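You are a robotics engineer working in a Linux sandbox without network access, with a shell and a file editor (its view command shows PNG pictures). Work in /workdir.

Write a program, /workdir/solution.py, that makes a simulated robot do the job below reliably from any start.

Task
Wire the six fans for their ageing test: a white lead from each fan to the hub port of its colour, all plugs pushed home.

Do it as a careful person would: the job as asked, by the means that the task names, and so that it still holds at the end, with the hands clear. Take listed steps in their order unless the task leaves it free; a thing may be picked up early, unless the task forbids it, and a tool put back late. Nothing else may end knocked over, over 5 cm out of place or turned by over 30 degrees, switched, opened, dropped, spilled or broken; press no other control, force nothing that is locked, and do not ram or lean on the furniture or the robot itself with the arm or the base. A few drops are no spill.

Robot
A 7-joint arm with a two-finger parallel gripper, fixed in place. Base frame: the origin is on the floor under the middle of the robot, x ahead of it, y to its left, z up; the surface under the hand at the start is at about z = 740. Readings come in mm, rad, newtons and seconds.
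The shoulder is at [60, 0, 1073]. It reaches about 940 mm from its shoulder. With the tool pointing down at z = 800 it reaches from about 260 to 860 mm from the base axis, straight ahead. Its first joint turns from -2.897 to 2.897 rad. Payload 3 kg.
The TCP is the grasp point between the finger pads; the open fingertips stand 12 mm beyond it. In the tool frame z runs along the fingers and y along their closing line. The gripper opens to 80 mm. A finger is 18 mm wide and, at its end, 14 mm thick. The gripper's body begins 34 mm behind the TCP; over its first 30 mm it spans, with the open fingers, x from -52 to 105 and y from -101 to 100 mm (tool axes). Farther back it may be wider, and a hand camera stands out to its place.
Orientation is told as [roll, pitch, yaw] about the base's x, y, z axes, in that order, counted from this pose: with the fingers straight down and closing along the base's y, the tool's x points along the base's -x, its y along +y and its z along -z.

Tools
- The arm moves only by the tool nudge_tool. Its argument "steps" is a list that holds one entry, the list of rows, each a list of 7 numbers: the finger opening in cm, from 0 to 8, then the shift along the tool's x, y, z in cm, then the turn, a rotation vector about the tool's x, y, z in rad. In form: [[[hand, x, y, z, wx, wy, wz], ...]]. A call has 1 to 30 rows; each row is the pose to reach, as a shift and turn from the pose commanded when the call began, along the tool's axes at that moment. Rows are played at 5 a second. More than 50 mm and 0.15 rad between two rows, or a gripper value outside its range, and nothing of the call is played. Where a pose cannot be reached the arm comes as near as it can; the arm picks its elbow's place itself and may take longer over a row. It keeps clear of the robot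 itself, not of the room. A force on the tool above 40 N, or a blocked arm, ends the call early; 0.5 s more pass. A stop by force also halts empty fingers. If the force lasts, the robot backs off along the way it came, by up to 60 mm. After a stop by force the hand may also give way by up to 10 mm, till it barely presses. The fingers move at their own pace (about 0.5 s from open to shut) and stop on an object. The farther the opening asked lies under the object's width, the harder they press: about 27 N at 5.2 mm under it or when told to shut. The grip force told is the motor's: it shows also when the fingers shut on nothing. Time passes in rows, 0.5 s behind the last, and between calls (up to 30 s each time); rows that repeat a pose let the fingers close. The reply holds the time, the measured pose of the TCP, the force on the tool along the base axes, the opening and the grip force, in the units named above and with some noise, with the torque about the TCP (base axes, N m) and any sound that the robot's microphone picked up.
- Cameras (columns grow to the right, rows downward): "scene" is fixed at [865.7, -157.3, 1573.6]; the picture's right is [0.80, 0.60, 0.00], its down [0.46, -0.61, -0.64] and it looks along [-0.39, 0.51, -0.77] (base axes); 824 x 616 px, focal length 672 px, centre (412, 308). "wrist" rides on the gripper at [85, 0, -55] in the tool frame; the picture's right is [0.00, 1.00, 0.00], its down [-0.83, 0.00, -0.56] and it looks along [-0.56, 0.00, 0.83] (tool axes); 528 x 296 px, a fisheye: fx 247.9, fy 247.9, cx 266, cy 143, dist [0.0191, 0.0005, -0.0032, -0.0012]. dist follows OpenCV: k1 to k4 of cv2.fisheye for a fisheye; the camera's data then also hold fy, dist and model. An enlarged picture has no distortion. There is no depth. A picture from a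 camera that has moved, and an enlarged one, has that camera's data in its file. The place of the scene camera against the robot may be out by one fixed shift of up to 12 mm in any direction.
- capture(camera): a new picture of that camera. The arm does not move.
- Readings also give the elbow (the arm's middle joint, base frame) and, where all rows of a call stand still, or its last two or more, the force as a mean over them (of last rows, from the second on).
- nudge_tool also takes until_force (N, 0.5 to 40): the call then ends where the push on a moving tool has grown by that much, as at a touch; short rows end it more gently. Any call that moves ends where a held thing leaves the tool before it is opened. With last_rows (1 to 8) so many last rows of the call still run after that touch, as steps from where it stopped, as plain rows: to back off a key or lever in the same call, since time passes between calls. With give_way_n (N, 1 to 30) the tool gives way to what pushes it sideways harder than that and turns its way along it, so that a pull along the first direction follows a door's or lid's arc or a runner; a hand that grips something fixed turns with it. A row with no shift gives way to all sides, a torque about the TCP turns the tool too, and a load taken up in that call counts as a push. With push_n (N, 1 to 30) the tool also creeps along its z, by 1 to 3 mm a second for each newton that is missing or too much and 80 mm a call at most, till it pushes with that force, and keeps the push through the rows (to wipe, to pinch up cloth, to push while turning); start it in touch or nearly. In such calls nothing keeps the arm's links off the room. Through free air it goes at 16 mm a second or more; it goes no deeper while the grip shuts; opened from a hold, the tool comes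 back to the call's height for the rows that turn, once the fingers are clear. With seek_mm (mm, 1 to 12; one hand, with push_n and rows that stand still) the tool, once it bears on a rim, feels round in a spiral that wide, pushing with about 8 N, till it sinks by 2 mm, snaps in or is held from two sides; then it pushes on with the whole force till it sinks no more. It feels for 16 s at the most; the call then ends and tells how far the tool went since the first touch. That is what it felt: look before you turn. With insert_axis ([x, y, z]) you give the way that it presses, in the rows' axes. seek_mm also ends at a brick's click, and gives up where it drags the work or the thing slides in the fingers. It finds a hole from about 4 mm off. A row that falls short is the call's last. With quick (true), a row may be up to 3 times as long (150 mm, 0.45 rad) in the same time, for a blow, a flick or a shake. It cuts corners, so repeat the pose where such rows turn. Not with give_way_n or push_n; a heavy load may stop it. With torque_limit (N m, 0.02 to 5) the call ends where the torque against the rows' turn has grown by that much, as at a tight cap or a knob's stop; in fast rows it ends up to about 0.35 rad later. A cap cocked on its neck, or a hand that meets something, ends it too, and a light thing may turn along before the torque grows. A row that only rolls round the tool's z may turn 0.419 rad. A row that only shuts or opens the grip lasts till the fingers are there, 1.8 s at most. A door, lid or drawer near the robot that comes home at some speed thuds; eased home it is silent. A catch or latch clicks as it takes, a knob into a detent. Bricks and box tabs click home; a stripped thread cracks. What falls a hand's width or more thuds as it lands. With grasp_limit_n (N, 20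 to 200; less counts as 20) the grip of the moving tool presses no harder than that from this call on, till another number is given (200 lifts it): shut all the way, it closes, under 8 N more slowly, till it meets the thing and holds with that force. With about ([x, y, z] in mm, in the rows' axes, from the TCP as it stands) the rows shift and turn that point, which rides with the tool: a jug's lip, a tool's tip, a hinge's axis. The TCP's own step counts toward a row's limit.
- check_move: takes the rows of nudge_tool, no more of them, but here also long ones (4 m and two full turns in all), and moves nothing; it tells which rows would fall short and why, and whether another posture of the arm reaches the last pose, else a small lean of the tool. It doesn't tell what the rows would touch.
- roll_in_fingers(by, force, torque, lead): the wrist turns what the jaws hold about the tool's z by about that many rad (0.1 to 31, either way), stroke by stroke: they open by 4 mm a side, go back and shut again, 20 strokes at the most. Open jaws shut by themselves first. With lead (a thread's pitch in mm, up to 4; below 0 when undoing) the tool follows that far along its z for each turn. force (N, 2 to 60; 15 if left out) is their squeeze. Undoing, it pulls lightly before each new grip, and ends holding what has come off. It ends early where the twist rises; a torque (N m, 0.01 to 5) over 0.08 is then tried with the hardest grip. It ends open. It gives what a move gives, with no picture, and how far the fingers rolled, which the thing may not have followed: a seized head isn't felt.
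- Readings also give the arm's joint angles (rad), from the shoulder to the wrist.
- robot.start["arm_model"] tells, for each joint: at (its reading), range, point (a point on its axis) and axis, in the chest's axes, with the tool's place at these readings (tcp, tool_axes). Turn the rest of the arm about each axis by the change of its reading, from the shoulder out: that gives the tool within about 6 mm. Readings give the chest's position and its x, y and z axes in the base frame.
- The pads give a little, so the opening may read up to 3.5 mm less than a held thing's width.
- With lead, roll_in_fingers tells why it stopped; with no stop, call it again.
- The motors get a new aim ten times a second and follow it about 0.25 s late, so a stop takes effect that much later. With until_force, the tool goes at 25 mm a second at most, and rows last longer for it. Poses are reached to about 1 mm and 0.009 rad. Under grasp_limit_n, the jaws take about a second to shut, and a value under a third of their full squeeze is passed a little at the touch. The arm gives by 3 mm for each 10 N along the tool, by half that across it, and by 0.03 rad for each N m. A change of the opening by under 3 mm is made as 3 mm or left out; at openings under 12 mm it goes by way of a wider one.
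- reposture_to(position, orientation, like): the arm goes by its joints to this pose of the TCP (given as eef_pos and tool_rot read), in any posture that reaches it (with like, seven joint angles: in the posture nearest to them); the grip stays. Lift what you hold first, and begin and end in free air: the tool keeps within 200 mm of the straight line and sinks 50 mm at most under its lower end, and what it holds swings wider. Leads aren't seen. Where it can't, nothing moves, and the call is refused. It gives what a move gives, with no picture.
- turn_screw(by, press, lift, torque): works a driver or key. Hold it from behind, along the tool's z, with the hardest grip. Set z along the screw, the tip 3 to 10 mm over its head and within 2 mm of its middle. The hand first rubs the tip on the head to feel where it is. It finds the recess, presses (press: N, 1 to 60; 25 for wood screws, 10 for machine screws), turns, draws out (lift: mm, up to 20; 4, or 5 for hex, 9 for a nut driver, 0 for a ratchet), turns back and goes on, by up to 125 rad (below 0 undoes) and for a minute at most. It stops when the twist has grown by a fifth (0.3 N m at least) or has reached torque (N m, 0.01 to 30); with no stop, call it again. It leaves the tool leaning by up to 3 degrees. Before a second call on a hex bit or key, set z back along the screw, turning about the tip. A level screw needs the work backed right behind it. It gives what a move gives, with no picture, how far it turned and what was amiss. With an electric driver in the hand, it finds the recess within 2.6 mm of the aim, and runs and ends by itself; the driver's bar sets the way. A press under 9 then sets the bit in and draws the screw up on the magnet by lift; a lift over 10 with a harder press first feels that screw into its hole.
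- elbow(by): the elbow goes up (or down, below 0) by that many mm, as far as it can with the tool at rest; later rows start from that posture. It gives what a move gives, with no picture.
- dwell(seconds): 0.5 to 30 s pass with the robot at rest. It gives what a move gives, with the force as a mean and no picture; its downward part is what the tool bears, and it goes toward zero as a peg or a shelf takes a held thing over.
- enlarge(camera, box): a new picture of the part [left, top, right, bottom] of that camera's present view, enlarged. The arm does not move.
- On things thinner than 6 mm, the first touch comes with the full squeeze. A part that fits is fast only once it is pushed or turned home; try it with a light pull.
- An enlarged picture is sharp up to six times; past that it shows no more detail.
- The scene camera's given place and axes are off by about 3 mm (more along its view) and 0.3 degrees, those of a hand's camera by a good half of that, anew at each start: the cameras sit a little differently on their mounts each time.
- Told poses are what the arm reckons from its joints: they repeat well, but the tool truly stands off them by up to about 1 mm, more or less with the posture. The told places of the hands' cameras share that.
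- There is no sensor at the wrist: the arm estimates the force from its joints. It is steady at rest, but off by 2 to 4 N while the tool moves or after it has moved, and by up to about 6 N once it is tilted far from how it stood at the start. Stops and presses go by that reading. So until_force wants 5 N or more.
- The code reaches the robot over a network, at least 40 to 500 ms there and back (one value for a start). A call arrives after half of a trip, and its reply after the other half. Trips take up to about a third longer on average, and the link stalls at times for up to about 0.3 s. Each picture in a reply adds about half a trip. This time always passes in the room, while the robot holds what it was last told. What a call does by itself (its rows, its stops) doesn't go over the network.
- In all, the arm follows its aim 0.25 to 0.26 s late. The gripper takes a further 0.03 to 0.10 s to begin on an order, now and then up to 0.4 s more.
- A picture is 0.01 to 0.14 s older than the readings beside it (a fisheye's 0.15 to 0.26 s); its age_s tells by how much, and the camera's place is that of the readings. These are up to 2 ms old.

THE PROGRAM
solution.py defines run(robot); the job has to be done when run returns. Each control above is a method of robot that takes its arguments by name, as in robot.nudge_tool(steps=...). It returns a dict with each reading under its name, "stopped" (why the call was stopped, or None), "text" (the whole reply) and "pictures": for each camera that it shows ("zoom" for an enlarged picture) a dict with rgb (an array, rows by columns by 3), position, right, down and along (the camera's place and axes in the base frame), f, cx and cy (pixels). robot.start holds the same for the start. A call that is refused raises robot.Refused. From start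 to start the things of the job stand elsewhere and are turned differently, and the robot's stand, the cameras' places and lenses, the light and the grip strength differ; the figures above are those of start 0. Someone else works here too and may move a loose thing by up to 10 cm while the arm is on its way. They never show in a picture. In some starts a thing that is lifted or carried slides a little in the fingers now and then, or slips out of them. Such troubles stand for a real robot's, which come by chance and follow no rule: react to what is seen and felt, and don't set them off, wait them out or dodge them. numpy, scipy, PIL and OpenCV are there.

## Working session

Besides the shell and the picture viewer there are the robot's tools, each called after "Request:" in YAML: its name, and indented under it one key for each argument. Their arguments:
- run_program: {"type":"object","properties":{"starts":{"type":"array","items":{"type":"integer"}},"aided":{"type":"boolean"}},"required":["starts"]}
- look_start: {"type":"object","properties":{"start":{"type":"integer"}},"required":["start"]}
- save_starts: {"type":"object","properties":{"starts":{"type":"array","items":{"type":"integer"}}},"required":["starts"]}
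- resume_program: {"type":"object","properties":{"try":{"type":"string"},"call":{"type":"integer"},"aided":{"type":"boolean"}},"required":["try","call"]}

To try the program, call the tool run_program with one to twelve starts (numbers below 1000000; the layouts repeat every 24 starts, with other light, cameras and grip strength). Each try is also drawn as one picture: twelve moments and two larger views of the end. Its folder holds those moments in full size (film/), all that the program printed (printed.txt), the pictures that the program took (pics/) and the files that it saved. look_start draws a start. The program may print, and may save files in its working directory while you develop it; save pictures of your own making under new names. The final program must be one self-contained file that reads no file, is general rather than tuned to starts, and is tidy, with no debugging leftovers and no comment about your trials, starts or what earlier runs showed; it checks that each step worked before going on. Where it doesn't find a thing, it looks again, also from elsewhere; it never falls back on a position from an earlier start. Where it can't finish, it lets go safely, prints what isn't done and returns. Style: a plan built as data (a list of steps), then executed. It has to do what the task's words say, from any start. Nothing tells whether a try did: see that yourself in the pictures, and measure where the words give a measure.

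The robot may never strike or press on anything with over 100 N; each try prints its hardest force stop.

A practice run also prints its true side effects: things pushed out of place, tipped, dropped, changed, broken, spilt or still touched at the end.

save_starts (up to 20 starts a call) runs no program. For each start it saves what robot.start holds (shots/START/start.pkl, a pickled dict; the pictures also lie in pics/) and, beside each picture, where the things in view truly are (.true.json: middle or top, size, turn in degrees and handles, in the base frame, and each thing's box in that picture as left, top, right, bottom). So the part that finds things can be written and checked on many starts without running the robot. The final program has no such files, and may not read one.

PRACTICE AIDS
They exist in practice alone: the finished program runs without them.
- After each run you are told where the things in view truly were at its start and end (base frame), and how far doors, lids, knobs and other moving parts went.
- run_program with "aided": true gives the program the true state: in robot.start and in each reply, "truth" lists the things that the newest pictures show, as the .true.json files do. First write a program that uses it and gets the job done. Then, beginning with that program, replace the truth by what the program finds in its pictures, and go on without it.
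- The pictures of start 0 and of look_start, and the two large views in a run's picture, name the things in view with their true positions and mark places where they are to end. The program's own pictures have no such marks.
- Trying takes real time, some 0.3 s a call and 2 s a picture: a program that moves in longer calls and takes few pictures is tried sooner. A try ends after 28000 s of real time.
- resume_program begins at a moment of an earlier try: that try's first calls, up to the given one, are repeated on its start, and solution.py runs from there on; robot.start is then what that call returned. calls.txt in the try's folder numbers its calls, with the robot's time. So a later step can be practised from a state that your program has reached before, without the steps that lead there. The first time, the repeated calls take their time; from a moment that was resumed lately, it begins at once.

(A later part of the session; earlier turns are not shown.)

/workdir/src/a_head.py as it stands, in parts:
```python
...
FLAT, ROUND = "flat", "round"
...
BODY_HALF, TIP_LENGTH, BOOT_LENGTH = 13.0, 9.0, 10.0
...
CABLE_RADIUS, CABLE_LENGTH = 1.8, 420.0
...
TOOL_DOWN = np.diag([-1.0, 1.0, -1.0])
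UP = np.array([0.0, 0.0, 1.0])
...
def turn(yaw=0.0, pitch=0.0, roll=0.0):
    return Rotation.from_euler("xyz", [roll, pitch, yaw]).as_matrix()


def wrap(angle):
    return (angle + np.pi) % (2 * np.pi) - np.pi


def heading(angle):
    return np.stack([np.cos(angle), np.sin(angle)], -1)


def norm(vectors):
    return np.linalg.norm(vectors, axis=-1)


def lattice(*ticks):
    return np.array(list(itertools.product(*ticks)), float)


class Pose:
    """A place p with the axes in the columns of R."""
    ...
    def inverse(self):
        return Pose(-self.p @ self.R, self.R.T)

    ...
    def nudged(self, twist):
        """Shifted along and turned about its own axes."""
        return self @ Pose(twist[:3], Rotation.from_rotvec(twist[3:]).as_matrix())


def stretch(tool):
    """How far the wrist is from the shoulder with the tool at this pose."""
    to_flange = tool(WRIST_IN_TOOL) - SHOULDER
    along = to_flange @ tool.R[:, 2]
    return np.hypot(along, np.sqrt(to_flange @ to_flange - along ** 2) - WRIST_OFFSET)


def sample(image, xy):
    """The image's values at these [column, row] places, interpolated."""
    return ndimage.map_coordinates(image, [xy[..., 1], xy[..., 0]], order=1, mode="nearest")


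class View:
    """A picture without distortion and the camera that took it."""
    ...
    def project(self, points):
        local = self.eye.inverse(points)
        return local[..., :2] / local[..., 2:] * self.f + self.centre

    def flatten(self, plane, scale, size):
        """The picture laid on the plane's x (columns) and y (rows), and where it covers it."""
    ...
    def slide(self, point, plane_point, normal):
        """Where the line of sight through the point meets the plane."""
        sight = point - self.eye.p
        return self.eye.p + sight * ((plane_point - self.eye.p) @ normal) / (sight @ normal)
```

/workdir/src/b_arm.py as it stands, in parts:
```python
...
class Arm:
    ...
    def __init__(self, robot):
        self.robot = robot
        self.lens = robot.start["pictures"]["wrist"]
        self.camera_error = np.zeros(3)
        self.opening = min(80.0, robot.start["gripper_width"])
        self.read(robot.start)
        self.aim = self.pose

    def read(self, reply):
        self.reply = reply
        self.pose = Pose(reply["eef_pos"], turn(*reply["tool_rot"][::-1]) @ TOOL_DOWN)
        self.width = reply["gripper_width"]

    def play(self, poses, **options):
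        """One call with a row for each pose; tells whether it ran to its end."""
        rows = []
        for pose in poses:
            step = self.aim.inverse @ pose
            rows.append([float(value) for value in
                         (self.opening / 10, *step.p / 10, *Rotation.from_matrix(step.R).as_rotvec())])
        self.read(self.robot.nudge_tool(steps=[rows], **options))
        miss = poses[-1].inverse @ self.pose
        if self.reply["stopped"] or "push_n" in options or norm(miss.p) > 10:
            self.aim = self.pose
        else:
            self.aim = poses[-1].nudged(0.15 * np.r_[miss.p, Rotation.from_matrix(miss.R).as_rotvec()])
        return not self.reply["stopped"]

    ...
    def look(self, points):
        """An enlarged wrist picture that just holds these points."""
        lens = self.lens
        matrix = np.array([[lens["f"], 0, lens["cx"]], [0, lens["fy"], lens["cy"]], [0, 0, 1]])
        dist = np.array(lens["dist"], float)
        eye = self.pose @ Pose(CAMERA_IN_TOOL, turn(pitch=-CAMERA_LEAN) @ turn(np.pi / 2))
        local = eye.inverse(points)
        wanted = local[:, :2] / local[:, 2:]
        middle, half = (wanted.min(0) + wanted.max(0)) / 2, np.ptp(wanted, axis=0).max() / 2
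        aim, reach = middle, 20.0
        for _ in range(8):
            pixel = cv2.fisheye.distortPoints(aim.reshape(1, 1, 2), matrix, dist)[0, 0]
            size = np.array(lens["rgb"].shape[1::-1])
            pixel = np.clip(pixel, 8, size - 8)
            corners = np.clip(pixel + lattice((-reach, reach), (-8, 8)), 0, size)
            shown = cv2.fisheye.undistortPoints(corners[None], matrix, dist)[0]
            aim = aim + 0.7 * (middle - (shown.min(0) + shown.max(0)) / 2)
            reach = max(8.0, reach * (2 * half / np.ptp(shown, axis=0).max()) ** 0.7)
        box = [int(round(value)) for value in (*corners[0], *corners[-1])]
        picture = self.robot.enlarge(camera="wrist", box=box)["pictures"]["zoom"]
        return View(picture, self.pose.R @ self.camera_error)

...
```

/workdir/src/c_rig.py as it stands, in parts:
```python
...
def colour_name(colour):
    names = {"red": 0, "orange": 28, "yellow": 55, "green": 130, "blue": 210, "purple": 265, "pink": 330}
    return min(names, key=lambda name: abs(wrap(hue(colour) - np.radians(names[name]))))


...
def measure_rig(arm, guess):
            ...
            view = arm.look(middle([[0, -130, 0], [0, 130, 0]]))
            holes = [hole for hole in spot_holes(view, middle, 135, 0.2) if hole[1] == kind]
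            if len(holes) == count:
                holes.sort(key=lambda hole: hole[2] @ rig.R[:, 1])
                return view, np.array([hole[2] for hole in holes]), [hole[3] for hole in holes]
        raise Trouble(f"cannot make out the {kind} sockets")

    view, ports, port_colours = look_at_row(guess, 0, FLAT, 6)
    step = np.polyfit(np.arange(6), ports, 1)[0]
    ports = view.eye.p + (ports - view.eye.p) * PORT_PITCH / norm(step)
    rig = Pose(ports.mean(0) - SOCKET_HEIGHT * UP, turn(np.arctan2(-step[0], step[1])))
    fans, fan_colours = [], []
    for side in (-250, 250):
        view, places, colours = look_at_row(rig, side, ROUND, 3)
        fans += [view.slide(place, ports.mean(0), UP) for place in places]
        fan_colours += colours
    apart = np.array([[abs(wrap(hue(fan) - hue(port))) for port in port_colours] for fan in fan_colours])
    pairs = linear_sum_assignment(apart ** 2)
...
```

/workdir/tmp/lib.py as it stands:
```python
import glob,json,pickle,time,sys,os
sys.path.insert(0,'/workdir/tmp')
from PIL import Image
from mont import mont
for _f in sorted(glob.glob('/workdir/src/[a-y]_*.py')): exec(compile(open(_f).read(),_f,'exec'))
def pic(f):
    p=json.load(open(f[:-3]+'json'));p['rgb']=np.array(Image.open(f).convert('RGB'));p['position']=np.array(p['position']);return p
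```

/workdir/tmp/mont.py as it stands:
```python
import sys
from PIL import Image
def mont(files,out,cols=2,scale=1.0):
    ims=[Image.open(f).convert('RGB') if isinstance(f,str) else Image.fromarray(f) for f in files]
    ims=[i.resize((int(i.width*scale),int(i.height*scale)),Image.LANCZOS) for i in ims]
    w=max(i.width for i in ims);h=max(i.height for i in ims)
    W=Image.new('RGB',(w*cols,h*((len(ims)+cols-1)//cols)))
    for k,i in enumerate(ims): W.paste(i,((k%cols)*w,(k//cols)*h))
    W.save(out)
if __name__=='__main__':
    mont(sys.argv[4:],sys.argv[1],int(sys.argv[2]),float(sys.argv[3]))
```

Request:
run_program:
  starts: [0,3,5,6,7,8,9,10,14,20,22,23]
  aided: true

```text
start 0: the program ran to its end; ended at 25 s after 30 calls; force stops 0; side effects: none; picture: runs/008_start0/film.png
truly, at the start (base frame, mm): test lead middle [269.0, 569.0, 742.0]; flat plug middle [352.0, 685.0, 744.0], turned -53.0 degrees; round plug middle [403.0, 618.0, 745.0], turned -53.0 degrees; test lead middle [329.0, 487.0, 742.0]; flat plug middle [428.0, 590.0, 744.0], turned -61.0 degrees; round plug middle [468.0, 516.0, 745.0], turned -61.0 degrees; test lead middle [441.0, 401.0, 743.0]; flat plug middle [559.0, 505.0, 744.0], turned -56.0 degrees; round plug middle [571.0, 402.0, 746.0], turned -62.0 degrees; test lead middle [460.0, 296.0, 742.0]; flat plug middle [510.0, 419.0, 744.0], turned -60.0 degrees; round plug middle [589.0, 372.0, 745.0], turned -41.0 degrees; test lead middle [451.0, 159.0, 736.0]; flat plug middle [533.0, 275.0, 744.0], turned -51.0 degrees; round plug middle [584.0, 209.0, 746.0], turned -53.0 degrees; test lead middle [645.0, 155.0, 742.0]
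truly, at the end (base frame, mm): test lead middle [269.0, 569.0, 742.0]; flat plug middle [352.0, 685.0, 744.0], turned -53.0 degrees; round plug middle [403.0, 618.0, 745.0], turned -53.0 degrees; test lead middle [329.0, 487.0, 742.0]; flat plug middle [428.0, 590.0, 744.0], turned -61.0 degrees; round plug middle [468.0, 516.0, 745.0], turned -61.0 degrees; test lead middle [441.0, 401.0, 743.0]; flat plug middle [559.0, 505.0, 744.0], turned -56.0 degrees; round plug middle [571.0, 402.0, 746.0], turned -62.0 degrees; test lead middle [460.0, 296.0, 742.0]; flat plug middle [510.0, 419.0, 744.0], turned -60.0 degrees; round plug middle [589.0, 372.0, 745.0], turned -41.0 degrees; test lead middle [451.0, 159.0, 736.0]; flat plug middle [533.0, 275.0, 744.0], turned -51.0 degrees; round plug middle [584.0, 209.0, 746.0], turned -53.0 degrees; test lead middle [645.0, 155.0, 742.0]

start 3: the program ran to its end; ended at 32 s after 30 calls; force stops 0; side effects: none; picture: runs/008_start3/film.png
truly, at the start (base frame, mm): test lead middle [644.0, -213.0, 743.0]; flat plug middle [782.0, -238.0, 744.0], turned -120.0 degrees; round plug middle [748.0, -315.0, 745.0], turned -117.0 degrees; test lead middle [591.0, -208.0, 743.0]; flat plug middle [674.0, -325.0, 745.0], turned -158.0 degrees; round plug middle [595.0, -350.0, 745.0], turned -162.0 degrees; test lead middle [446.0, -414.0, 742.0]; flat plug middle [584.0, -448.0, 744.0], turned -121.0 degrees; round plug middle [541.0, -520.0, 745.0], turned -121.0 degrees; test lead middle [340.0, -424.0, 743.0]; flat plug middle [482.0, -437.0, 744.0], turned -112.0 degrees; round plug middle [450.0, -515.0, 745.0], turned -112.0 degrees; test lead middle [257.0, -586.0, 742.0]; flat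 plug middle [376.0, -665.0, 744.0], turned -140.0 degrees; round plug middle [312.0, -718.0, 745.0], turned -140.0 degrees; test lead middle [40.0, -696.0, 742.0]
truly, at the end (base frame, mm): test lead middle [644.0, -213.0, 743.0]; flat plug middle [782.0, -238.0, 744.0], turned -120.0 degrees; round plug middle [748.0, -315.0, 745.0], turned -117.0 degrees; test lead middle [591.0, -208.0, 743.0]; flat plug middle [674.0, -325.0, 745.0], turned -158.0 degrees; round plug middle [595.0, -350.0, 745.0], turned -162.0 degrees; test lead middle [446.0, -414.0, 742.0]; flat plug middle [584.0, -448.0, 744.0], turned -121.0 degrees; round plug middle [541.0, -520.0, 745.0], turned -121.0 degrees; test lead middle [340.0, -424.0, 743.0]; flat plug middle [482.0, -437.0, 744.0], turned -112.0 degrees; round plug middle [450.0, -515.0, 745.0], turned -112.0 degrees; test lead middle [257.0, -586.0, 742.0]; flat plug middle [376.0, -665.0, 744.0], turned -140.0 degrees; round plug middle [312.0, -718.0, 745.0], turned -140.0 degrees; test lead middle [40.0, -696.0, 742.0]

start 5: the program ran to its end; ended at 23 s after 30 calls; force stops 0; side effects: none; picture: runs/008_start5/film.png
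truly, at the start (base frame, mm): test lead middle [381.0, 438.0, 742.0]; flat plug middle [425.0, 573.0, 744.0], turned -35.0 degrees; round plug middle [494.0, 525.0, 745.0], turned -35.0 degrees; test lead middle [439.0, 317.0, 743.0]; flat plug middle [478.0, 455.0, 745.0], turned -37.0 degrees; round plug middle [555.0, 404.0, 745.0], turned -36.0 degrees; test lead middle [433.0, 329.0, 744.0]; flat plug middle [527.0, 435.0, 744.0], turned -62.0 degrees; round plug middle [573.0, 360.0, 746.0], turned -56.0 degrees; test lead middle [558.0, 227.0, 742.0]; flat plug middle [631.0, 350.0, 744.0], turned -48.0 degrees; round plug middle [688.0, 288.0, 745.0], turned -48.0 degrees; test lead middle [597.0, 118.0, 743.0]; flat plug middle [631.0, 257.0, 745.0], turned -31.0 degrees; round plug middle [704.0, 214.0, 745.0], turned -31.0 degrees; test lead middle [688.0, 21.0, 742.0]
truly, at the end (base frame, mm): test lead middle [381.0, 438.0, 742.0]; flat plug middle [425.0, 573.0, 744.0], turned -35.0 degrees; round plug middle [494.0, 525.0, 745.0], turned -35.0 degrees; test lead middle [439.0, 317.0, 743.0]; flat plug middle [478.0, 455.0, 745.0], turned -37.0 degrees; round plug middle [555.0, 404.0, 745.0], turned -36.0 degrees; test lead middle [433.0, 329.0, 744.0]; flat plug middle [527.0, 435.0, 744.0], turned -62.0 degrees; round plug middle [573.0, 360.0, 746.0], turned -56.0 degrees; test lead middle [558.0, 227.0, 742.0]; flat plug middle [631.0, 350.0, 744.0], turned -48.0 degrees; round plug middle [688.0, 288.0, 745.0], turned -48.0 degrees; test lead middle [597.0, 118.0, 743.0]; flat plug middle [631.0, 257.0, 745.0], turned -31.0 degrees; round plug middle [704.0, 214.0, 745.0], turned -31.0 degrees; test lead middle [688.0, 21.0, 742.0]

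start 6: the program ran to its end; ended at 24 s after 30 calls; force stops 0; side effects: none; picture: runs/008_start6/film.png
truly, at the start (base frame, mm): test lead middle [173.0, 327.0, 741.0]; flat plug middle [250.0, 447.0, 744.0], turned -50.0 degrees; round plug middle [305.0, 383.0, 745.0], turned -50.0 degrees; test lead middle [217.0, 386.0, 742.0]; flat plug middle [305.0, 497.0, 744.0], turned -56.0 degrees; round plug middle [353.0, 428.0, 745.0], turned -56.0 degrees; test lead middle [380.0, 334.0, 743.0]; flat plug middle [415.0, 480.0, 744.0], turned -48.0 degrees; round plug middle [472.0, 417.0, 745.0], turned -48.0 degrees; test lead middle [387.0, 202.0, 742.0]; flat plug middle [424.0, 340.0, 744.0], turned -32.0 degrees; round plug middle [495.0, 295.0, 745.0], turned -32.0 degrees; test lead middle [405.0, 75.0, 738.0]; flat plug middle [476.0, 198.0, 744.0], turned -47.0 degrees; round plug middle [533.0, 137.0, 746.0], turned -48.0 degrees; test lead middle [682.0, 8.0, 742.0]
truly, at the end (base frame, mm): test lead middle [173.0, 327.0, 741.0]; flat plug middle [250.0, 447.0, 744.0], turned -50.0 degrees; round plug middle [305.0, 383.0, 745.0], turned -50.0 degrees; test lead middle [217.0, 386.0, 742.0]; flat plug middle [305.0, 497.0, 744.0], turned -56.0 degrees; round plug middle [353.0, 428.0, 745.0], turned -56.0 degrees; test lead middle [380.0, 334.0, 743.0]; flat plug middle [415.0, 480.0, 744.0], turned -48.0 degrees; round plug middle [472.0, 417.0, 745.0], turned -48.0 degrees; test lead middle [387.0, 202.0, 742.0]; flat plug middle [424.0, 340.0, 744.0], turned -32.0 degrees; round plug middle [495.0, 295.0, 745.0], turned -32.0 degrees; test lead middle [405.0, 75.0, 738.0]; flat plug middle [476.0, 198.0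, 744.0], turned -47.0 degrees; round plug middle [533.0, 137.0, 746.0], turned -48.0 degrees; test lead middle [682.0, 8.0, 742.0]

start 7: the program ran to its end; ended at 31 s after 30 calls; force stops 0; side effects: none; picture: runs/008_start7/film.png
truly, at the start (base frame, mm): test lead middle [84.0, 447.0, 742.0]; flat plug middle [91.0, 590.0, 744.0], turned -20.0 degrees; round plug middle [170.0, 561.0, 746.0], turned -20.0 degrees; test lead middle [112.0, 514.0, 745.0]; flat plug middle [232.0, 584.0, 744.0], turned -77.0 degrees; round plug middle [251.0, 502.0, 745.0], turned -77.0 degrees; test lead middle [364.0, 187.0, 742.0]; flat plug middle [363.0, 329.0, 744.0], turned -17.0 degrees; round plug middle [444.0, 305.0, 745.0], turned -17.0 degrees; test lead middle [349.0, 296.0, 745.0]; flat plug middle [432.0, 392.0, 744.0], turned -44.0 degrees; round plug middle [493.0, 334.0, 745.0], turned -44.0 degrees; test lead middle [469.0, 122.0, 742.0]; flat plug middle [520.0, 256.0, 744.0], turned -38.0 degrees; round plug middle [586.0, 204.0, 745.0], turned -38.0 degrees; test lead middle [506.0, 1.0, 742.0]
truly, at the end (base frame, mm): test lead middle [84.0, 447.0, 742.0]; flat plug middle [91.0, 590.0, 744.0], turned -20.0 degrees; round plug middle [170.0, 561.0, 746.0], turned -20.0 degrees; test lead middle [112.0, 514.0, 745.0]; flat plug middle [232.0, 584.0, 744.0], turned -77.0 degrees; round plug middle [251.0, 502.0, 745.0], turned -77.0 degrees; test lead middle [364.0, 187.0, 742.0]; flat plug middle [363.0, 329.0, 744.0], turned -17.0 degrees; round plug middle [444.0, 305.0, 745.0], turned -17.0 degrees; test lead middle [349.0, 296.0, 745.0]; flat plug middle [432.0, 392.0, 744.0], turned -44.0 degrees; round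 plug middle [493.0, 334.0, 745.0], turned -44.0 degrees; test lead middle [469.0, 122.0, 742.0]; flat plug middle [520.0, 256.0, 744.0], turned -38.0 degrees; round plug middle [586.0, 204.0, 745.0], turned -38.0 degrees; test lead middle [506.0, 1.0, 742.0]

start 8: the program ran to its end; ended at 25 s after 30 calls; force stops 0; side effects: none; picture: runs/008_start8/film.png
truly, at the start (base frame, mm): test lead middle [121.0, 491.0, 742.0]; flat plug middle [141.0, 632.0, 744.0], turned -25.0 degrees; round plug middle [217.0, 596.0, 745.0], turned -26.0 degrees; test lead middle [180.0, 387.0, 742.0]; flat plug middle [284.0, 485.0, 744.0], turned -64.0 degrees; round plug middle [321.0, 409.0, 745.0], turned -64.0 degrees; test lead middle [315.0, 317.0, 745.0]; flat plug middle [353.0, 453.0, 744.0], turned -37.0 degrees; round plug middle [421.0, 403.0, 745.0], turned -37.0 degrees; test lead middle [312.0, 323.0, 742.0]; flat plug middle [402.0, 434.0, 744.0], turned -56.0 degrees; round plug middle [449.0, 364.0, 745.0], turned -56.0 degrees; test lead middle [467.0, 259.0, 742.0]; flat plug middle [569.0, 359.0, 744.0], turned -63.0 degrees; round plug middle [608.0, 284.0, 745.0], turned -63.0 degrees; test lead middle [518.0, 102.0, 742.0]
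truly, at the end (base frame, mm): test lead middle [121.0, 491.0, 742.0]; flat plug middle [141.0, 632.0, 744.0], turned -25.0 degrees; round plug middle [217.0, 596.0, 745.0], turned -26.0 degrees; test lead middle [180.0, 387.0, 742.0]; flat plug middle [284.0, 485.0, 744.0], turned -64.0 degrees; round plug middle [321.0, 409.0, 745.0], turned -64.0 degrees; test lead middle [315.0, 317.0, 745.0]; flat plug middle [353.0, 453.0, 744.0], turned -37.0 degrees; round plug middle [421.0, 403.0, 745.0], turned -37.0 degrees; test lead middle [312.0, 323.0, 742.0]; flat plug middle [402.0, 434.0, 744.0], turned -56.0 degrees; round plug middle [449.0, 364.0, 745.0], turned -56.0 degrees; test lead middle [467.0, 259.0, 742.0]; flat plug middle [569.0, 359.0, 744.0], turned -63.0 degrees; round plug middle [608.0, 284.0, 745.0], turned -63.0 degrees; test lead middle [518.0, 102.0, 742.0]

start 9: the program ran to its end; ended at 30 s after 30 calls; force stops 0; side effects: none; picture: runs/008_start9/film.png
truly, at the start (base frame, mm): test lead middle [137.0, 658.0, 742.0]; flat plug middle [235.0, 762.0, 744.0], turned -61.0 degrees; round plug middle [276.0, 689.0, 745.0], turned -61.0 degrees; test lead middle [299.0, 583.0, 743.0]; flat plug middle [347.0, 720.0, 744.0], turned -35.0 degrees; round plug middle [411.0, 667.0, 745.0], turned -38.0 degrees; test lead middle [298.0, 465.0, 743.0]; flat plug middle [405.0, 563.0, 744.0], turned -64.0 degrees; round plug middle [441.0, 472.0, 745.0], turned -69.0 degrees; test lead middle [415.0, 357.0, 742.0]; flat plug middle [507.0, 466.0, 744.0], turned -57.0 degrees; round plug middle [553.0, 396.0, 745.0], turned -57.0 degrees; test lead middle [628.0, 257.0, 742.0]; flat plug middle [622.0, 400.0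, 744.0], turned -15.0 degrees; round plug middle [704.0, 378.0, 745.0], turned -15.0 degrees; test lead middle [829.0, 120.0, 742.0]
truly, at the end (base frame, mm): test lead middle [137.0, 658.0, 742.0]; test lead middle [299.0, 583.0, 743.0]; flat plug middle [347.0, 720.0, 744.0], turned -35.0 degrees; round plug middle [411.0, 667.0, 745.0], turned -38.0 degrees; test lead middle [298.0, 465.0, 743.0]; flat plug middle [405.0, 563.0, 744.0], turned -64.0 degrees; round plug middle [441.0, 472.0, 745.0], turned -69.0 degrees; test lead middle [415.0, 357.0, 742.0]; flat plug middle [507.0, 466.0, 744.0], turned -57.0 degrees; round plug middle [553.0, 396.0, 745.0], turned -57.0 degrees; test lead middle [628.0, 257.0, 742.0]; flat plug middle [622.0, 400.0, 744.0], turned -15.0 degrees; round plug middle [704.0, 378.0, 745.0], turned -15.0 degrees; test lead middle [829.0, 120.0, 742.0]; flat plug middle [806.0, 261.0, 744.0], turned -8.0 degrees; round plug middle [890.0, 249.0, 745.0], turned -8.0 degrees

start 10: the program ran to its end; ended at 31 s after 30 calls; force stops 0; side effects: none; picture: runs/008_start10/film.png
truly, at the start (base frame, mm): test lead middle [199.0, 615.0, 742.0]; flat plug middle [279.0, 733.0, 744.0], turned -51.0 degrees; round plug middle [332.0, 668.0, 745.0], turned -51.0 degrees; test lead middle [370.0, 479.0, 743.0]; flat plug middle [380.0, 622.0, 744.0], turned -25.0 degrees; round plug middle [458.0, 590.0, 746.0], turned -24.0 degrees; test lead middle [407.0, 459.0, 742.0]; flat plug middle [500.0, 569.0, 744.0], turned -56.0 degrees; round plug middle [544.0, 497.0, 745.0], turned -57.0 degrees; test lead middle [502.0, 233.0, 743.0]; flat plug middle [520.0, 375.0, 744.0], turned -23.0 degrees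; round plug middle [598.0, 340.0, 745.0], turned -28.0 degrees; test lead middle [584.0, 176.0, 742.0]; flat plug middle [664.0, 295.0, 744.0], turned -51.0 degrees; round plug middle [716.0, 229.0, 745.0], turned -52.0 degrees; test lead middle [628.0, 247.0, 743.0]
truly, at the end (base frame, mm): test lead middle [199.0, 615.0, 742.0]; flat plug middle [279.0, 733.0, 744.0], turned -51.0 degrees; round plug middle [332.0, 668.0, 745.0], turned -51.0 degrees; test lead middle [370.0, 479.0, 743.0]; flat plug middle [380.0, 622.0, 744.0], turned -25.0 degrees; round plug middle [458.0, 590.0, 746.0], turned -24.0 degrees; test lead middle [407.0, 459.0, 742.0]; flat plug middle [500.0, 569.0, 744.0], turned -56.0 degrees; round plug middle [544.0, 497.0, 745.0], turned -57.0 degrees; test lead middle [502.0, 233.0, 743.0]; flat plug middle [520.0, 375.0, 744.0], turned -23.0 degrees; round plug middle [598.0, 340.0, 745.0], turned -28.0 degrees; test lead middle [584.0, 176.0, 742.0]; flat plug middle [664.0, 295.0, 744.0], turned -51.0 degrees; round plug middle [716.0, 229.0, 745.0], turned -52.0 degrees; test lead middle [628.0, 247.0, 743.0]

start 14: the program ran to its end; ended at 35 s after 30 calls; force stops 0; side effects: none; picture: runs/008_start14/film.png
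truly, at the start (base frame, mm): test lead middle [430.0, -92.0, 742.0]; flat plug middle [555.0, -161.0, 744.0], turned -136.0 degrees; round plug middle [494.0, -220.0, 745.0], turned -136.0 degrees; test lead middle [194.0, -305.0, 742.0]; flat plug middle [336.0, -314.0, 744.0], turned -111.0 degrees; round plug middle [307.0, -393.0, 745.0], turned -111.0 degrees; test lead middle [223.0, -419.0, 745.0]; flat plug middle [368.0, -422.0, 744.0], turned -115.0 degrees; round plug middle [332.0, -498.0, 745.0], turned -115.0 degrees; test lead middle [173.0, -469.0, 742.0]; flat plug middle [297.0, -540.0, 744.0], turned -137.0 degrees; round plug middle [235.0, -597.0, 745.0], turned -137.0 degrees; test lead middle [35.0, -648.0, 742.0]; flat plug middle [177.0, -665.0, 744.0], turned -114.0 degrees; round plug middle [143.0, -742.0, 745.0], turned -114.0 degrees; test lead middle [-130.0, -642.0, 743.0]
truly, at the end (base frame, mm): test lead middle [430.0, -92.0, 742.0]; flat plug middle [555.0, -161.0, 744.0], turned -136.0 degrees; round plug middle [494.0, -220.0, 745.0], turned -136.0 degrees; test lead middle [194.0, -305.0, 742.0]; flat plug middle [336.0, -314.0, 744.0], turned -111.0 degrees; round plug middle [307.0, -393.0, 745.0], turned -111.0 degrees; test lead middle [223.0, -419.0, 745.0]; flat plug middle [368.0, -422.0, 744.0], turned -115.0 degrees; round plug middle [332.0, -498.0, 745.0], turned -115.0 degrees; test lead middle [173.0, -469.0, 742.0]; flat plug middle [297.0, -540.0, 744.0], turned -137.0 degrees; round plug middle [235.0, -597.0, 745.0], turned -137.0 degrees; test lead middle [35.0, -648.0, 742.0]; flat plug middle [177.0, -665.0, 744.0], turned -114.0 degrees; round plug middle [143.0, -742.0, 745.0], turned -114.0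 degrees; test lead middle [-130.0, -642.0, 743.0]

start 20: the program ran to its end; ended at 28 s after 30 calls; force stops 0; side effects: none; picture: runs/008_start20/film.png
truly, at the start (base frame, mm): test lead middle [400.0, 154.0, 742.0]; flat plug middle [518.0, 234.0, 744.0], turned -73.0 degrees; round plug middle [543.0, 154.0, 745.0], turned -73.0 degrees; test lead middle [475.0, 121.0, 745.0]; flat plug middle [615.0, 113.0, 744.0], turned -110.0 degrees; round plug middle [587.0, 34.0, 745.0], turned -110.0 degrees; test lead middle [474.0, -96.0, 743.0]; flat plug middle [592.0, -17.0, 744.0], turned -72.0 degrees; round plug middle [617.0, -96.0, 746.0], turned -81.0 degrees; test lead middle [504.0, -130.0, 742.0]; flat plug middle [646.0, -137.0, 744.0], turned -110.0 degrees; round plug middle [617.0, -216.0, 745.0], turned -110.0 degrees; test lead middle [399.0, -305.0, 742.0]; flat plug middle [541.0, -286.0, 744.0], turned -99.0 degrees; round plug middle [527.0, -369.0, 745.0], turned -99.0 degrees; test lead middle [410.0, -495.0, 742.0]
truly, at the end (base frame, mm): test lead middle [400.0, 154.0, 742.0]; flat plug middle [518.0, 234.0, 744.0], turned -73.0 degrees; round plug middle [543.0, 154.0, 745.0], turned -73.0 degrees; test lead middle [475.0, 121.0, 745.0]; flat plug middle [615.0, 113.0, 744.0], turned -110.0 degrees; round plug middle [587.0, 34.0, 745.0], turned -110.0 degrees; test lead middle [474.0, -96.0, 743.0]; flat plug middle [592.0, -17.0, 744.0], turned -72.0 degrees; round plug middle [617.0, -96.0, 746.0], turned -81.0 degrees; test lead middle [504.0, -130.0, 742.0]; flat plug middle [646.0, -137.0, 744.0], turned -110.0 degrees; round plug middle [617.0, -216.0, 745.0], turned -110.0 degrees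; test lead middle [399.0, -305.0, 742.0]; flat plug middle [541.0, -286.0, 744.0], turned -99.0 degrees; round plug middle [527.0, -369.0, 745.0], turned -99.0 degrees; test lead middle [410.0, -495.0, 742.0]

start 22: the program ran to its end; ended at 36 s after 30 calls; force stops 0; side effects: none; picture: runs/008_start22/film.png
truly, at the start (base frame, mm): test lead middle [209.0, 358.0, 742.0]; flat plug middle [249.0, 495.0, 744.0], turned -33.0 degrees; round plug middle [317.0, 450.0, 745.0], turned -32.0 degrees; test lead middle [333.0, 380.0, 742.0]; flat plug middle [371.0, 518.0, 744.0], turned -33.0 degrees; round plug middle [442.0, 472.0, 745.0], turned -33.0 degrees; test lead middle [363.0, 356.0, 744.0]; flat plug middle [479.0, 436.0, 744.0], turned -75.0 degrees; round plug middle [502.0, 355.0, 745.0], turned -75.0 degrees; test lead middle [364.0, 213.0, 742.0]; flat plug middle [429.0, 340.0, 744.0], turned -44.0 degrees; round plug middle [489.0, 282.0, 745.0], turned -44.0 degrees; test lead middle [572.0, 44.0, 742.0]; flat plug middle [584.0, 186.0, 744.0], turned -22.0 degrees; round plug middle [662.0, 154.0, 745.0], turned -22.0 degrees; test lead middle [759.0, -17.0, 742.0]
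truly, at the end (base frame, mm): test lead middle [209.0, 358.0, 742.0]; round plug middle [317.0, 450.0, 745.0], turned -32.0 degrees; test lead middle [333.0, 380.0, 742.0]; flat plug middle [371.0, 518.0, 744.0], turned -33.0 degrees; round plug middle [442.0, 472.0, 745.0], turned -33.0 degrees; test lead middle [363.0, 356.0, 744.0]; flat plug middle [479.0, 436.0, 744.0], turned -75.0 degrees; round plug middle [502.0, 355.0, 745.0], turned -75.0 degrees; test lead middle [364.0, 213.0, 742.0]; flat plug middle [429.0, 340.0, 744.0], turned -44.0 degrees; round plug middle [489.0, 282.0, 745.0], turned -44.0 degrees; test lead middle [572.0, 44.0, 742.0]; flat plug middle [584.0, 186.0, 744.0], turned -22.0 degrees; round plug middle [662.0, 154.0, 745.0], turned -22.0 degrees; test lead middle [759.0, -17.0, 742.0]; flat plug middle [739.0, 124.0, 744.0], turned -9.0 degrees

start 23: the program ran to its end; ended at 26 s after 30 calls; force stops 0; side effects: none; picture: runs/008_start23/film.png
truly, at the start (base frame, mm): test lead middle [80.0, 628.0, 742.0]; flat plug middle [193.0, 714.0, 744.0], turned -70.0 degrees; round plug middle [222.0, 635.0, 745.0], turned -70.0 degrees; test lead middle [258.0, 542.0, 742.0]; flat plug middle [285.0, 682.0, 744.0], turned -28.0 degrees; round plug middle [359.0, 642.0, 745.0], turned -28.0 degrees; test lead middle [317.0, 419.0, 742.0]; flat plug middle [433.0, 501.0, 744.0], turned -72.0 degrees; round plug middle [459.0, 421.0, 746.0], turned -72.0 degrees; test lead middle [442.0, 463.0, 744.0]; flat plug middle [451.0, 615.0, 744.0], turned -50.0 degrees; round plug middle [506.0, 551.0, 745.0], turned -50.0 degrees; test lead middle [538.0, 335.0, 745.0]; flat plug middle [621.0, 461.0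, 744.0], turned -65.0 degrees; round plug middle [656.0, 385.0, 745.0], turned -65.0 degrees; test lead middle [548.0, 224.0, 742.0]
truly, at the end (base frame, mm): test lead middle [80.0, 628.0, 742.0]; flat plug middle [193.0, 714.0, 744.0], turned -70.0 degrees; round plug middle [222.0, 635.0, 745.0], turned -70.0 degrees; test lead middle [258.0, 542.0, 742.0]; flat plug middle [285.0, 682.0, 744.0], turned -28.0 degrees; round plug middle [359.0, 642.0, 745.0], turned -28.0 degrees; test lead middle [317.0, 419.0, 742.0]; flat plug middle [433.0, 501.0, 744.0], turned -72.0 degrees; round plug middle [459.0, 421.0, 746.0], turned -72.0 degrees; test lead middle [442.0, 463.0, 744.0]; flat plug middle [451.0, 615.0, 744.0], turned -50.0 degrees; round plug middle [506.0, 551.0, 745.0], turned -50.0 degrees; test lead middle [538.0, 335.0, 745.0]; flat plug middle [621.0, 461.0, 744.0], turned -65.0 degrees; round plug middle [656.0, 385.0, 745.0], turned -65.0 degrees; test lead middle [548.0, 224.0, 742.0]
```

```bash
cd /workdir; ls -l --time-style=full-iso runs/008*/data.pkl | awk '{print substr($7,1,8)}' | sort | tr '\n' ' '; df -h . | tail -1; python3 - <<'EOF'
exec(open('/workdir/tmp/lib.py').read())
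np.set_printoptions(linewidth=200,suppress=True)
E=[]
for f in sorted(glob.glob('runs/008_*/data.pkl')):
    d=pickle.load(open(f,'rb'));rig=Pose(*d['pose']);E.append([*d['e'],rig.p[2]])
    F=np.array([rig.inverse(c['round'][1]) for c in d['circ']]);P=np.array([rig.inverse(c['flat'][1]) for c in d['circ']])
    st=[round(stretch(Pose(c['round'][1],rig.R)@Pose([-15,0,8],TOOL_DOWN))) for c in d['circ']]
    print(f[14:16],d['e'].round(1),rig.p.round(1),round(np.degrees(rig.yaw),2),F[:,0].round(1),F[:,1].round(1),st[:2],st[-1])
print(P[:,1].round(1),[c['flat'][0] for c in d['circ']],np.mean(E,0),np.std(E,0))
EOF
```

```text
01:28:55 01:28:55 01:28:59 01:29:03 01:29:25 01:29:27 01:29:34 01:29:34 01:29:44 01:29:48 01:29:48 01:29:50 /dev/vda        252G  1.9G   80G   3% /
0/ [ 0.6 -1.1 -2. ] [637.6 454.8 743.5] 44.0 [ 5.8  4.1  2.4 -4.8 -6.4 -8. ] [-329.1 -249.7 -170.5  171.6  250.7  330. ] [743, 706] 669
10 [-0.5 -0.2 -2. ] [602.1 489.3 741.5] 45.0 [-0.4 -0.4 -0.2 -0.2 -0.  -0. ] [-330.1 -250.1 -169.9  170.3  250.4  330.6] [719, 686] 688
14 [ 1.5  0.8 -3.5] [ 347.4 -531.5  741. ] -45.0 [ 0.   0.   0.  -0.2 -0.2 -0.2] [-330.  -250.2 -170.2  170.3  250.2  330.2] [672, 621] 503
20 [ 0.8 -1.5 -0.3] [ 671.8 -129.4  741.1] -1.0 [ 6.5  4.7  3.  -2.8 -4.5 -6.2] [-332.4 -251.7 -171.5  170.5  250.8  331.3] [671, 625] 547
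22 [-0.2 -0.8 -1.1] [567.1 383.4 741. ] 44.0 [ 5.4  3.9  2.4 -2.8 -4.3 -6. ] [-330.3 -250.4 -170.7  169.1  249.1  328.8] [659, 617] 577
23 [-0.5  0.3  0.2] [530.3 560.9 739.7] 45.0 [2.  2.  2.  1.8 2.2 2.4] [-330.8 -250.  -169.3  168.7  249.6  330.8] [680, 656] 734
3/ [-1.3 -0.2  2.4] [ 524.2 -566.9  740.9] -44.0 [-5.3 -3.8 -2.3  3.2  4.7  6.3] [-329.5 -249.2 -169.1  170.2  250.4  331. ] [736, 700] 676
5/ [0.2 0.5 0.8] [673.9 417.3 740. ] 45.0 [2.2 2.2 2.4 1.8 2.2 2.4] [-329.3 -248.2 -167.5  169.5  250.2  330.6] [772, 730] 658
6/ [-0.8  1.8 -0.2] [567.5 383.9 741.8] 45.0 [ 0.2  0.  -0.2 -2.3 -2.3 -2.3] [-330.6 -250.4 -170.9  171.3  250.7  330.4] [660, 618] 576
7/ [ 1.1 -0.6 -1.5] [462.4 417.1 741.6] 45.0 [-0.4 -0.4 -0.5  0.2  0.   0.2] [-330.7 -250.3 -170.5  170.7  250.6  330.4] [566, 530] 576
8/ [ 1.8  1.1 -1.6] [496.9 454.6 741.9] 45.0 [ 0.  -0.4 -0.7 -2.1 -2.3 -2.3] [-330.8 -250.7 -171.3  170.6  249.7  329. ] [609, 576] 618
9/ [ 1.1  0.2 -1.1] [567.  523.9 742. ] 45.0 [ 0.  -0.  -0.2  0.   0.   0. ] [-329.8 -249.8 -169.7  170.2  250.4  330.6] [697, 669] 708
[-54.  -90.   18.1  90.  -18.   53.9] ['orange', 'yellow', 'blue', 'red', 'green', 'purple'] [  0.3125       0.025       -0.82083333 741.33333816] [0.92873682 0.89849411 1.46592666 0.93618558]
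```

```bash
cd /workdir; python3 - <<'EOF'
s=open('src/c_rig.py').read()
s=s.replace('''    step = np.polyfit(np.arange(6), ports, 1)[0]
''','''    ports = np.array([view.slide(port, ports.mean(0), UP) for port in ports])
    step = np.polyfit(np.arange(6), ports, 1)[0]
''').replace('"red": 0, ','').replace('"pink": 330','"pink": 340')
open('src/c_rig.py','w').write(s)
s=open('src/b_arm.py').read()
s=s.replace('''        self.aim = self.pose

    def read''','''        self.aim, self.settled = self.pose, True

    def read''')
s=s.replace('''        miss = poses[-1].inverse @ self.pose
''','''        self.settled = all(pose is self.aim for pose in poses) and not options
        miss = poses[-1].inverse @ self.pose
''')
s=s.replace('''        lens = self.lens
''','''        if not self.settled:
            self.play([self.aim])
        lens = self.lens
''')
open('src/b_arm.py','w').write(s)
EOF
cat > src/d_plugs.py <<'EOF'

# ---------------------------------------------------------------- finding the plugs

def rings(*sections):
    """Points on circles round the x axis; a section is (x, radius)."""
    circle = heading(np.arange(16) * np.pi / 8)
    return np.vstack([np.column_stack([np.full(16, x), radius * circle]) for x, radius in sections])


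def rounded_box(half, radius):
    corners = lattice(*[(-1, 1)] * 3)[:, None]
    bulge = lattice(*[(0, 1)] * 3)[1:]
    return (corners * (np.subtract(half, radius) + radius * bulge / norm(bulge)[:, None])).reshape(-1, 3)


BOOT_END = -BODY_HALF - BOOT_LENGTH
TIP_END = BODY_HALF + TIP_LENGTH
BOOT = rings((-BODY_HALF, 3.6), (BOOT_END, 2.5))
CABLE_STUB = rings((BOOT_END, 2.6), (BOOT_END - 8, 3.2))
BODY = {FLAT: rounded_box((BODY_HALF, 8.0, 4.5), 1.5),
        ROUND: rings((-13, 4.6), (-12.6, 5.2), (-12, 5.5), (12, 5.5), (12.6, 5.2), (13, 4.6))}
TIP = {FLAT: lattice((BODY_HALF, TIP_END), (-6, 6), (-2.25, 2.25)),
       ROUND: rings((BODY_HALF, 2.75), (TIP_END, 2.75))}

Plug = namedtuple("Plug", "kind pose match")


def outline(view, kind, pose, count=90):
    """Points on the seen outline of a plug's white parts, and their outward normals in the picture."""
    parts = BODY[kind], BOOT, CABLE_STUB
    pixels = [view.project(pose(part)).astype(np.float32) for part in parts]
    hulls = [cv2.convexHull(part, returnPoints=False)[:, 0] for part in pixels]
    sides = [np.roll(part[hull], -1, 0) - part[hull] for part, hull in zip(pixels, hulls)]
    normals = [side[:, ::-1] * [1, -1] / norm(side)[:, None] for side in sides]
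    spacing = norm(sides[0]).sum() / count
    points, outward = [], []
    for k in (0, 1):
        run = np.r_[0, np.cumsum(norm(sides[k]))]
        along = np.interp(np.arange(0, run[-1] - 1e-3, spacing), run, np.arange(len(run)))
        side, share = along.astype(int), along[:, None] % 1
        corners = parts[k][hulls[k]]
        edge = corners[side] * (1 - share) + np.roll(corners, -1, 0)[side] * share
        seen = view.project(pose(edge))
        free = np.ones(len(edge), bool)
        for other in {0, 1, 2} - {k}:
            beyond = seen @ normals[other].T - (pixels[other][hulls[other]] * normals[other]).sum(1)
            free &= beyond.max(1) > 0.5 * spacing
        points.append(edge[free])
        outward.append(normals[k][side][free])
    return np.vstack(points), np.vstack(outward)


def fit_plug(view, white, kind, guess, freedom, searches=(2.5, 1.5, 1.0, 0.7)):
    """Move a plug's outline onto the edges of the white; freedom is the guess's spread, as a twist."""
    pose, moved = guess, np.zeros(6)
    stiffness = np.diag(1 / np.square(freedom))
    for search in searches:
        points, outward = outline(view, kind, pose)
        pixels = view.project(pose(points))
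        per_mm = view.f / view.eye.inverse(pose.p)[2]
        offsets = np.linspace(-search, search, 41)
        across = pixels[:, None] + outward[:, None] * offsets[:, None] * per_mm
        gap = outward[:, None] * max(0.2 * per_mm, 1.0)
        fall = sample(white, across - gap) - sample(white, across + gap)
        best = (fall * (1 - 0.4 * (offsets / search) ** 2)).argmax(1)
        inside = np.median(sample(white, pixels - outward * per_mm))
        strength = np.clip(fall[np.arange(len(best)), best] / (0.1 * inside + 1e-6) - 0.5, 0, 1)
        slopes = np.column_stack([((view.project(pose.nudged(0.01 * axis)(points)) - pixels) * outward).sum(1)
                                  for axis in np.eye(6)]) / (0.01 * per_mm)
        twist = np.zeros(6)
        for _ in range(5):
            weight = strength / (1 + ((offsets[best] - slopes @ twist) / (0.25 * search)) ** 2) / 0.4 ** 2
            twist = np.linalg.solve(slopes.T * weight @ slopes + stiffness,
                                    slopes.T * weight @ offsets[best] - stiffness @ moved)
        pose, moved = pose.nudged(twist), moved + twist
    return Plug(kind, pose, np.mean(strength * (abs(offsets[best] - slopes @ twist) < 0.45)))


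class TopView(View):
    """Pictures taken from one place, joined into a view straight down on the table."""

    def __init__(self, views, rig, low, high, scale):
        size = tuple(int(extent / scale) for extent in np.subtract(high, low))
        self.plane = rig @ Pose([low[0], high[1], CABLE_RADIUS], np.diag([1.0, -1.0, -1.0]))
        self.eye, self.scale = Pose(views[0].eye.p, self.plane.R), scale
        foot = self.plane.inverse(self.eye.p) / scale
        self.f, self.centre = -foot[2], foot[:2]
        white, total = np.zeros((2, *size[::-1]), np.float32)
        for view in views:
            rgb, covered = view.flatten(self.plane, scale, size)
            red = np.where(covered, rgb.min(2), 255).astype(np.uint8)
            kernel = np.ones((int(36 / scale) | 1,) * 2, np.uint8)
            ground = cv2.morphologyEx(cv2.medianBlur(red, 5), cv2.MORPH_OPEN, kernel)
            weight = cv2.distanceTransform(np.pad(covered.astype(np.uint8), 1), cv2.DIST_L1, 3)[1:-1, 1:-1]
            white += weight * np.clip(((red + 25.0) / (ground + 25.0) - 1) / 1.5, 0, 1.3)
            total += weight
        self.white = white / np.maximum(total, 1e-3)
        self.white[:, max(0, int((6 - low[0]) / scale)):] = 0

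    def on_table(self, pixels, height=CABLE_RADIUS):
        flat = self.plane(np.pad(np.atleast_2d(pixels) * self.scale, ((0, 0), (0, 1))))
        drop = self.eye.p[2] - self.plane.p[2]
        return self.eye.p + (flat - self.eye.p) * (1 - (height - CABLE_RADIUS) / drop)


def find_plugs(top):
    """The plugs that lie on the table."""
    thick = cv2.distanceTransform((top.white > 0.4).astype(np.uint8), cv2.DIST_L2, 5) * top.scale
    peaks = (thick > 4.0) & (thick >= ndimage.maximum_filter(thick, int(7 / top.scale)))
    soft = cv2.GaussianBlur(np.minimum(top.white, 0.8) / 0.8, (0, 0), 0.5 / top.scale)
    shifts = lattice(*[np.arange(-12, 12.1, 1.0)] * 2) / top.scale
    seeds, found = [], []
    for row, column in sorted(np.argwhere(peaks), key=lambda peak: -thick[tuple(peak)]):
        seed = np.array([column, row], float)
        if any(norm(seed - other) * top.scale < 10 for other in seeds):
            continue
        seeds.append(seed)
        near = shifts[sample(thick, seed + shifts) > 3.6]
        for kind, roll, height in ((FLAT, 0.0, 4.5), (ROUND, 0.0, 5.5), (FLAT, np.pi / 2, 8.0)):
            best = 0.45, None
            for yaw in np.radians(np.arange(0, 360, 6)):
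                pose = Pose(top.on_table(seed, height)[0], turn(yaw, 0, roll))
                points, outward = outline(top, kind, pose, 40)
                pixels = top.project(pose(points)) + near[:, None]
                step = outward * 1.1 / top.scale
                score = (sample(soft, pixels - step) - sample(soft, pixels + step)).mean(1)
                if score.max() > best[0]:
                    best = score.max(), Pose(top.on_table(seed + near[score.argmax()], height)[0], pose.R)
            if best[1]:
                found.append(fit_plug(top, top.white, kind, best[1], (2, 2, 0.5, 0.05, 0.05, 0.1)
                                      if roll == 0 else (2, 0.5, 2, 0.05, 0.1, 0.05)))
                if found[-1].match > 0.85:
                    seeds.append(top.project(found[-1].pose.p))
    plugs = []
    for plug in sorted(found, key=lambda plug: -plug.match):
        if plug.match > 0.5 and all(norm(plug.pose.p - other.pose.p) > 10 for other in plugs):
            plugs.append(plug)
    return plugs

EOF
cat > src/e_trace.py <<'EOF'

# ---------------------------------------------------------------- following the cables

def cable_end(top, plug):
    """Where a plug's cable starts in the picture (in mm) and its heading there."""
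    start, onward = top.project(plug.pose([[BOOT_END, 0, 0], [BOOT_END - 5, 0, 0]])) * top.scale
    return start, np.arctan2(*(onward - start)[::-1])


def unlike_cable(top, places, angles):
    """How little the picture looks like a cable that runs through these places at these angles."""
    across = heading(angles + np.pi / 2)
    pixels = places / top.scale
    slant = ((pixels - top.centre) * across).sum(-1) / top.f
    radius = across * (np.hypot(1, slant) * CABLE_RADIUS / top.scale)[..., None]
    left_out, left, middle, right, right_out = (sample(top.white, pixels + k * radius)
                                                for k in (-1.5, -0.5, 0, 0.5, 1.5))
    core = np.minimum(middle, np.minimum(left, right))
    edges = np.clip(np.array([core - left_out, core - right_out]) / (0.75 * np.maximum(middle, 0.3)), 0, 1)
    return 1.5 * np.clip(1 - core / 0.5, 0, 1) + 1.0 * (1 - edges.max(0)) + 0.15 * (1 - edges.min(0))


def follow_cable(top, plug, others):
    """The likeliest course of the cable from a plug to each of the others: {index: (cost, path)}."""
    stride, bends = 4.0, np.array([0, 0.04, 0.09, 0.15, 0.22, 0.32, 0.45])
    bends = np.r_[bends, -bends[1:]]
    place, angle = cable_end(top, plug)
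    places, angles, bend, cost = place[None], np.array([angle]), np.zeros(1), np.zeros(1)
    goals = [cable_end(top, other) for other in others]
    history, arrivals = [(places, None)], {}
    for step in range(1, int(1.2 * CABLE_LENGTH / stride)):
        parent, new_bend = np.repeat(np.arange(len(cost)), len(bends)), np.tile(bends, len(cost))
        places = places[parent] + stride * heading(angles[parent] + new_bend / 2)
        angles = angles[parent] + new_bend
        cost = (cost[parent] + unlike_cable(top, places, angles)
                + 3 * new_bend ** 2 + 8 * (new_bend - bend[parent]) ** 2)
        keep = np.argsort(cost)
        keep = keep[cost[keep] < cost.min() + 22]
        state = np.column_stack([places, wrap(angles) * 12])
        for cell, most in ((0.7, 1), (8.0, 10)):
            cells = np.floor(state[keep] / cell) @ [1e8, 1e4, 1]
            order = np.argsort(cells, kind="stable")
            rank = np.arange(len(keep)) - np.searchsorted(cells[order], cells[order])
            keep = keep[np.sort(order[rank < most])]
        keep = keep[np.argsort(cost[keep] + 12 * (sample(top.white, places[keep] / top.scale) < 0.3))[:400]]
        places, angles, bend, cost = places[keep], angles[keep], new_bend[keep], cost[keep]
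        history.append((places, parent[keep]))
        wrong_length = 3 * np.log1p(((step * stride - CABLE_LENGTH) / 15) ** 2)
        for index, (goal, goal_angle) in enumerate(goals):
            apart = norm(places - goal)
            total = cost + wrong_length + 0.15 * apart ** 2 + 6 * wrap(angles + np.pi - goal_angle) ** 2
            best = total.argmin()
            if apart[best] < 8 and total[best] < arrivals.get(index, (np.inf,))[0]:
                arrivals[index] = total[best], step, best
    courses = {}
    for index, (total, step, best) in arrivals.items():
        path = []
        for places, parents in history[step::-1]:
            path.append(places[best])
            best = None if parents is None else parents[best]
        courses[index] = total, top.on_table(np.array(path[::-1]) / top.scale)
    return courses

EOF
cat > tmp/t_survey.py <<'EOF'
exec(open('/workdir/tmp/lib.py').read())
np.set_printoptions(linewidth=200,suppress=True)
ims=[]
for f in sorted(glob.glob('runs/008_*/data.pkl')):
    d=pickle.load(open(f,'rb'));rig=Pose(*d['pose']);rig=Pose(rig.p,turn(np.round(rig.yaw/(np.pi/4))*np.pi/4));t=time.time()
    top=TopView([View(p) for p in d['survey']][::-1],rig,(-430,-565),(20,565),.5);t1=time.time()
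    P=find_plugs(top);t2=time.time()
    F=sorted([p for p in P if p.kind==FLAT],key=lambda p:-rig.inverse(p.pose.p)[1]);R=sorted([p for p in P if p.kind==ROUND],key=lambda p:-rig.inverse(p.pose.p)[1])
    C=np.full((len(F),len(R)),80.);paths={}
    for i,a in enumerate(F):
        for j,(c,pa) in follow_cable(top,a,R).items(): C[i,j]=min(c,80);paths[i,j]=pa
    I,J=linear_sum_assignment(C);marg=[]
    for i,j in zip(I,J):
        D=C.copy();D[i,j]=1e3;marg.append(D[linear_sum_assignment(D)].sum()-C[I,J].sum())
    err=[]
    for x in d['truth']:
        if 'plug' in x['name']:
            p=min(P,key=lambda p:norm(p.pose.p-x['centre']));err.append([*p.pose.inverse(x['centre']),np.degrees(wrap(p.pose.yaw-np.radians(x['yaw']+90))),p.kind in x['name']])
    err=np.array(err)
    print(f[14:16],len(F),len(R),np.round(sorted(p.match for p in P)[:3],2),'cost',C[I,J].round(),'marg',np.round(marg),'len',[4*len(paths.get(k,[0]))-4 for k in zip(I,J)],'d',[round(norm(F[i].pose.p-R[j].pose.p)) for i,j in zip(I,J)],abs(err).max(0).round(1)[:4],err[:,4].min(),np.round([t1-t,t2-t1,time.time()-t2],1))
EOF
python3 tmp/t_survey.py
```

```text
0/ 7 5 [0.85 0.9  0.94] cost [ 9.  8.  9. 10.  8.] marg [71. 72.  6. 70. 72.] len [452, 452, 452, 452, 456] d [84, 84, 104, 93, 84] [5.2 5.7 4.3 1.5] 0.0 [ 1.5 21.6  3. ]
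10 8 4 [0.95 0.95 0.95] cost [ 9. 10. 11. 11.] marg [71.  0.  0.  0.] len [452, 456, 456, 452] d [84, 84, 84, 84] [5.1 4.7 2.1 1.6] 0.0 [ 1.4 22.9  3.3]
14 6 6 [0.7  0.86 0.87] cost [ 9. 11. 12.  9.  9.  9.] marg [139.  74.   8.   8.  92.  92.] len [452, 456, 452, 456, 452, 448] d [84, 84, 84, 84, 84, 84] [6.5 0.8 1.6 1.1] 1.0 [ 1.2 18.5  2.6]
20 5 6 [0.81 0.85 0.88] cost [ 9. 11.  9.  8.  8.] marg [24. 24.  6.  6. 72.] len [456, 456, 456, 456, 456] d [84, 84, 83, 84, 84] [5.8 1.5 1.7 0.5] 1.0 [ 1.2 21.3  2.2]
22 7 5 [0.91 0.93 0.94] cost [8. 9. 8. 8. 7.] marg [16.  2.  2. 72. 73.] len [452, 452, 452, 452, 452] d [82, 84, 84, 84, 85] [4.7 4.2 1.6 1.1] 0.0 [ 1.5 22.9  3.3]
23 6 6 [0.8  0.82 0.85] cost [ 7.  9. 18. 10. 15. 10.] marg [132.  81.  81.  85. 127. 132.] len [452, 456, 456, 456, 460, 460] d [82, 84, 84, 84, 84, 84] [6.1 3.5 1.1 1. ] 1.0 [ 1.6 21.2  2.7]
3/ 7 5 [0.88 0.9  0.93] cost [10. 10.  9.  9.  8.] marg [ 4.  4. 71. 71. 72.] len [460, 452, 456, 456, 452] d [85, 84, 84, 84, 84] [6.6 4.4 1.7 1.5] 0.0 [ 1.4 16.6  3.5]
5/ 6 6 [0.87 0.93 0.93] cost [ 9.  9. 10. 10. 10. 12.] marg [ 92.   0.   0. 137. 137. 135.] len [456, 456, 456, 460, 456, 456] d [84, 93, 88, 84, 85, 85] [6.1 2.4 0.7 1.3] 1.0 [ 1.4 21.2  2.7]
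6/ 6 6 [0.86 0.89 0.89] cost [14. 11.  9.  9.  8. 12.] marg [  1.   1.  94.  38.  38. 134.] len [444, 452, 456, 456, 436, 460] d [84, 84, 84, 84, 83, 84] [5.7 2.1 2.4 1.6] 1.0 [ 1.3 23.3  2.8]
7/ 6 6 [0.83 0.84 0.91] cost [ 9. 10.  9. 10.  8.  9.] marg [ 4.  4. 15. 15. 85. 95.] len [456, 452, 452, 456, 456, 456] d [84, 84, 84, 84, 84, 84] [4.7 2.8 2.3 0.6] 1.0 [ 1.4 21.   2.8]
8/ 6 6 [0.73 0.94 0.96] cost [ 8.  9.  9.  8.  8. 22.] marg [ 92.  92.   3.   3. 129. 129.] len [452, 452, 416, 428, 456, 456] d [83, 84, 84, 84, 84, 84] [5.5 3.  2.5 1. ] 1.0 [ 1.5 23.7  2.8]
9/ 6 5 [0.91 0.91 0.94] cost [8. 9. 9. 9. 8.] marg [72. 71. 71. 71. 72.] len [452, 452, 456, 456, 452] d [81, 83, 97, 84, 84] [7.2 5.8 5.4 1.6] 1.0 [ 1.5 20.3  2.6]
```

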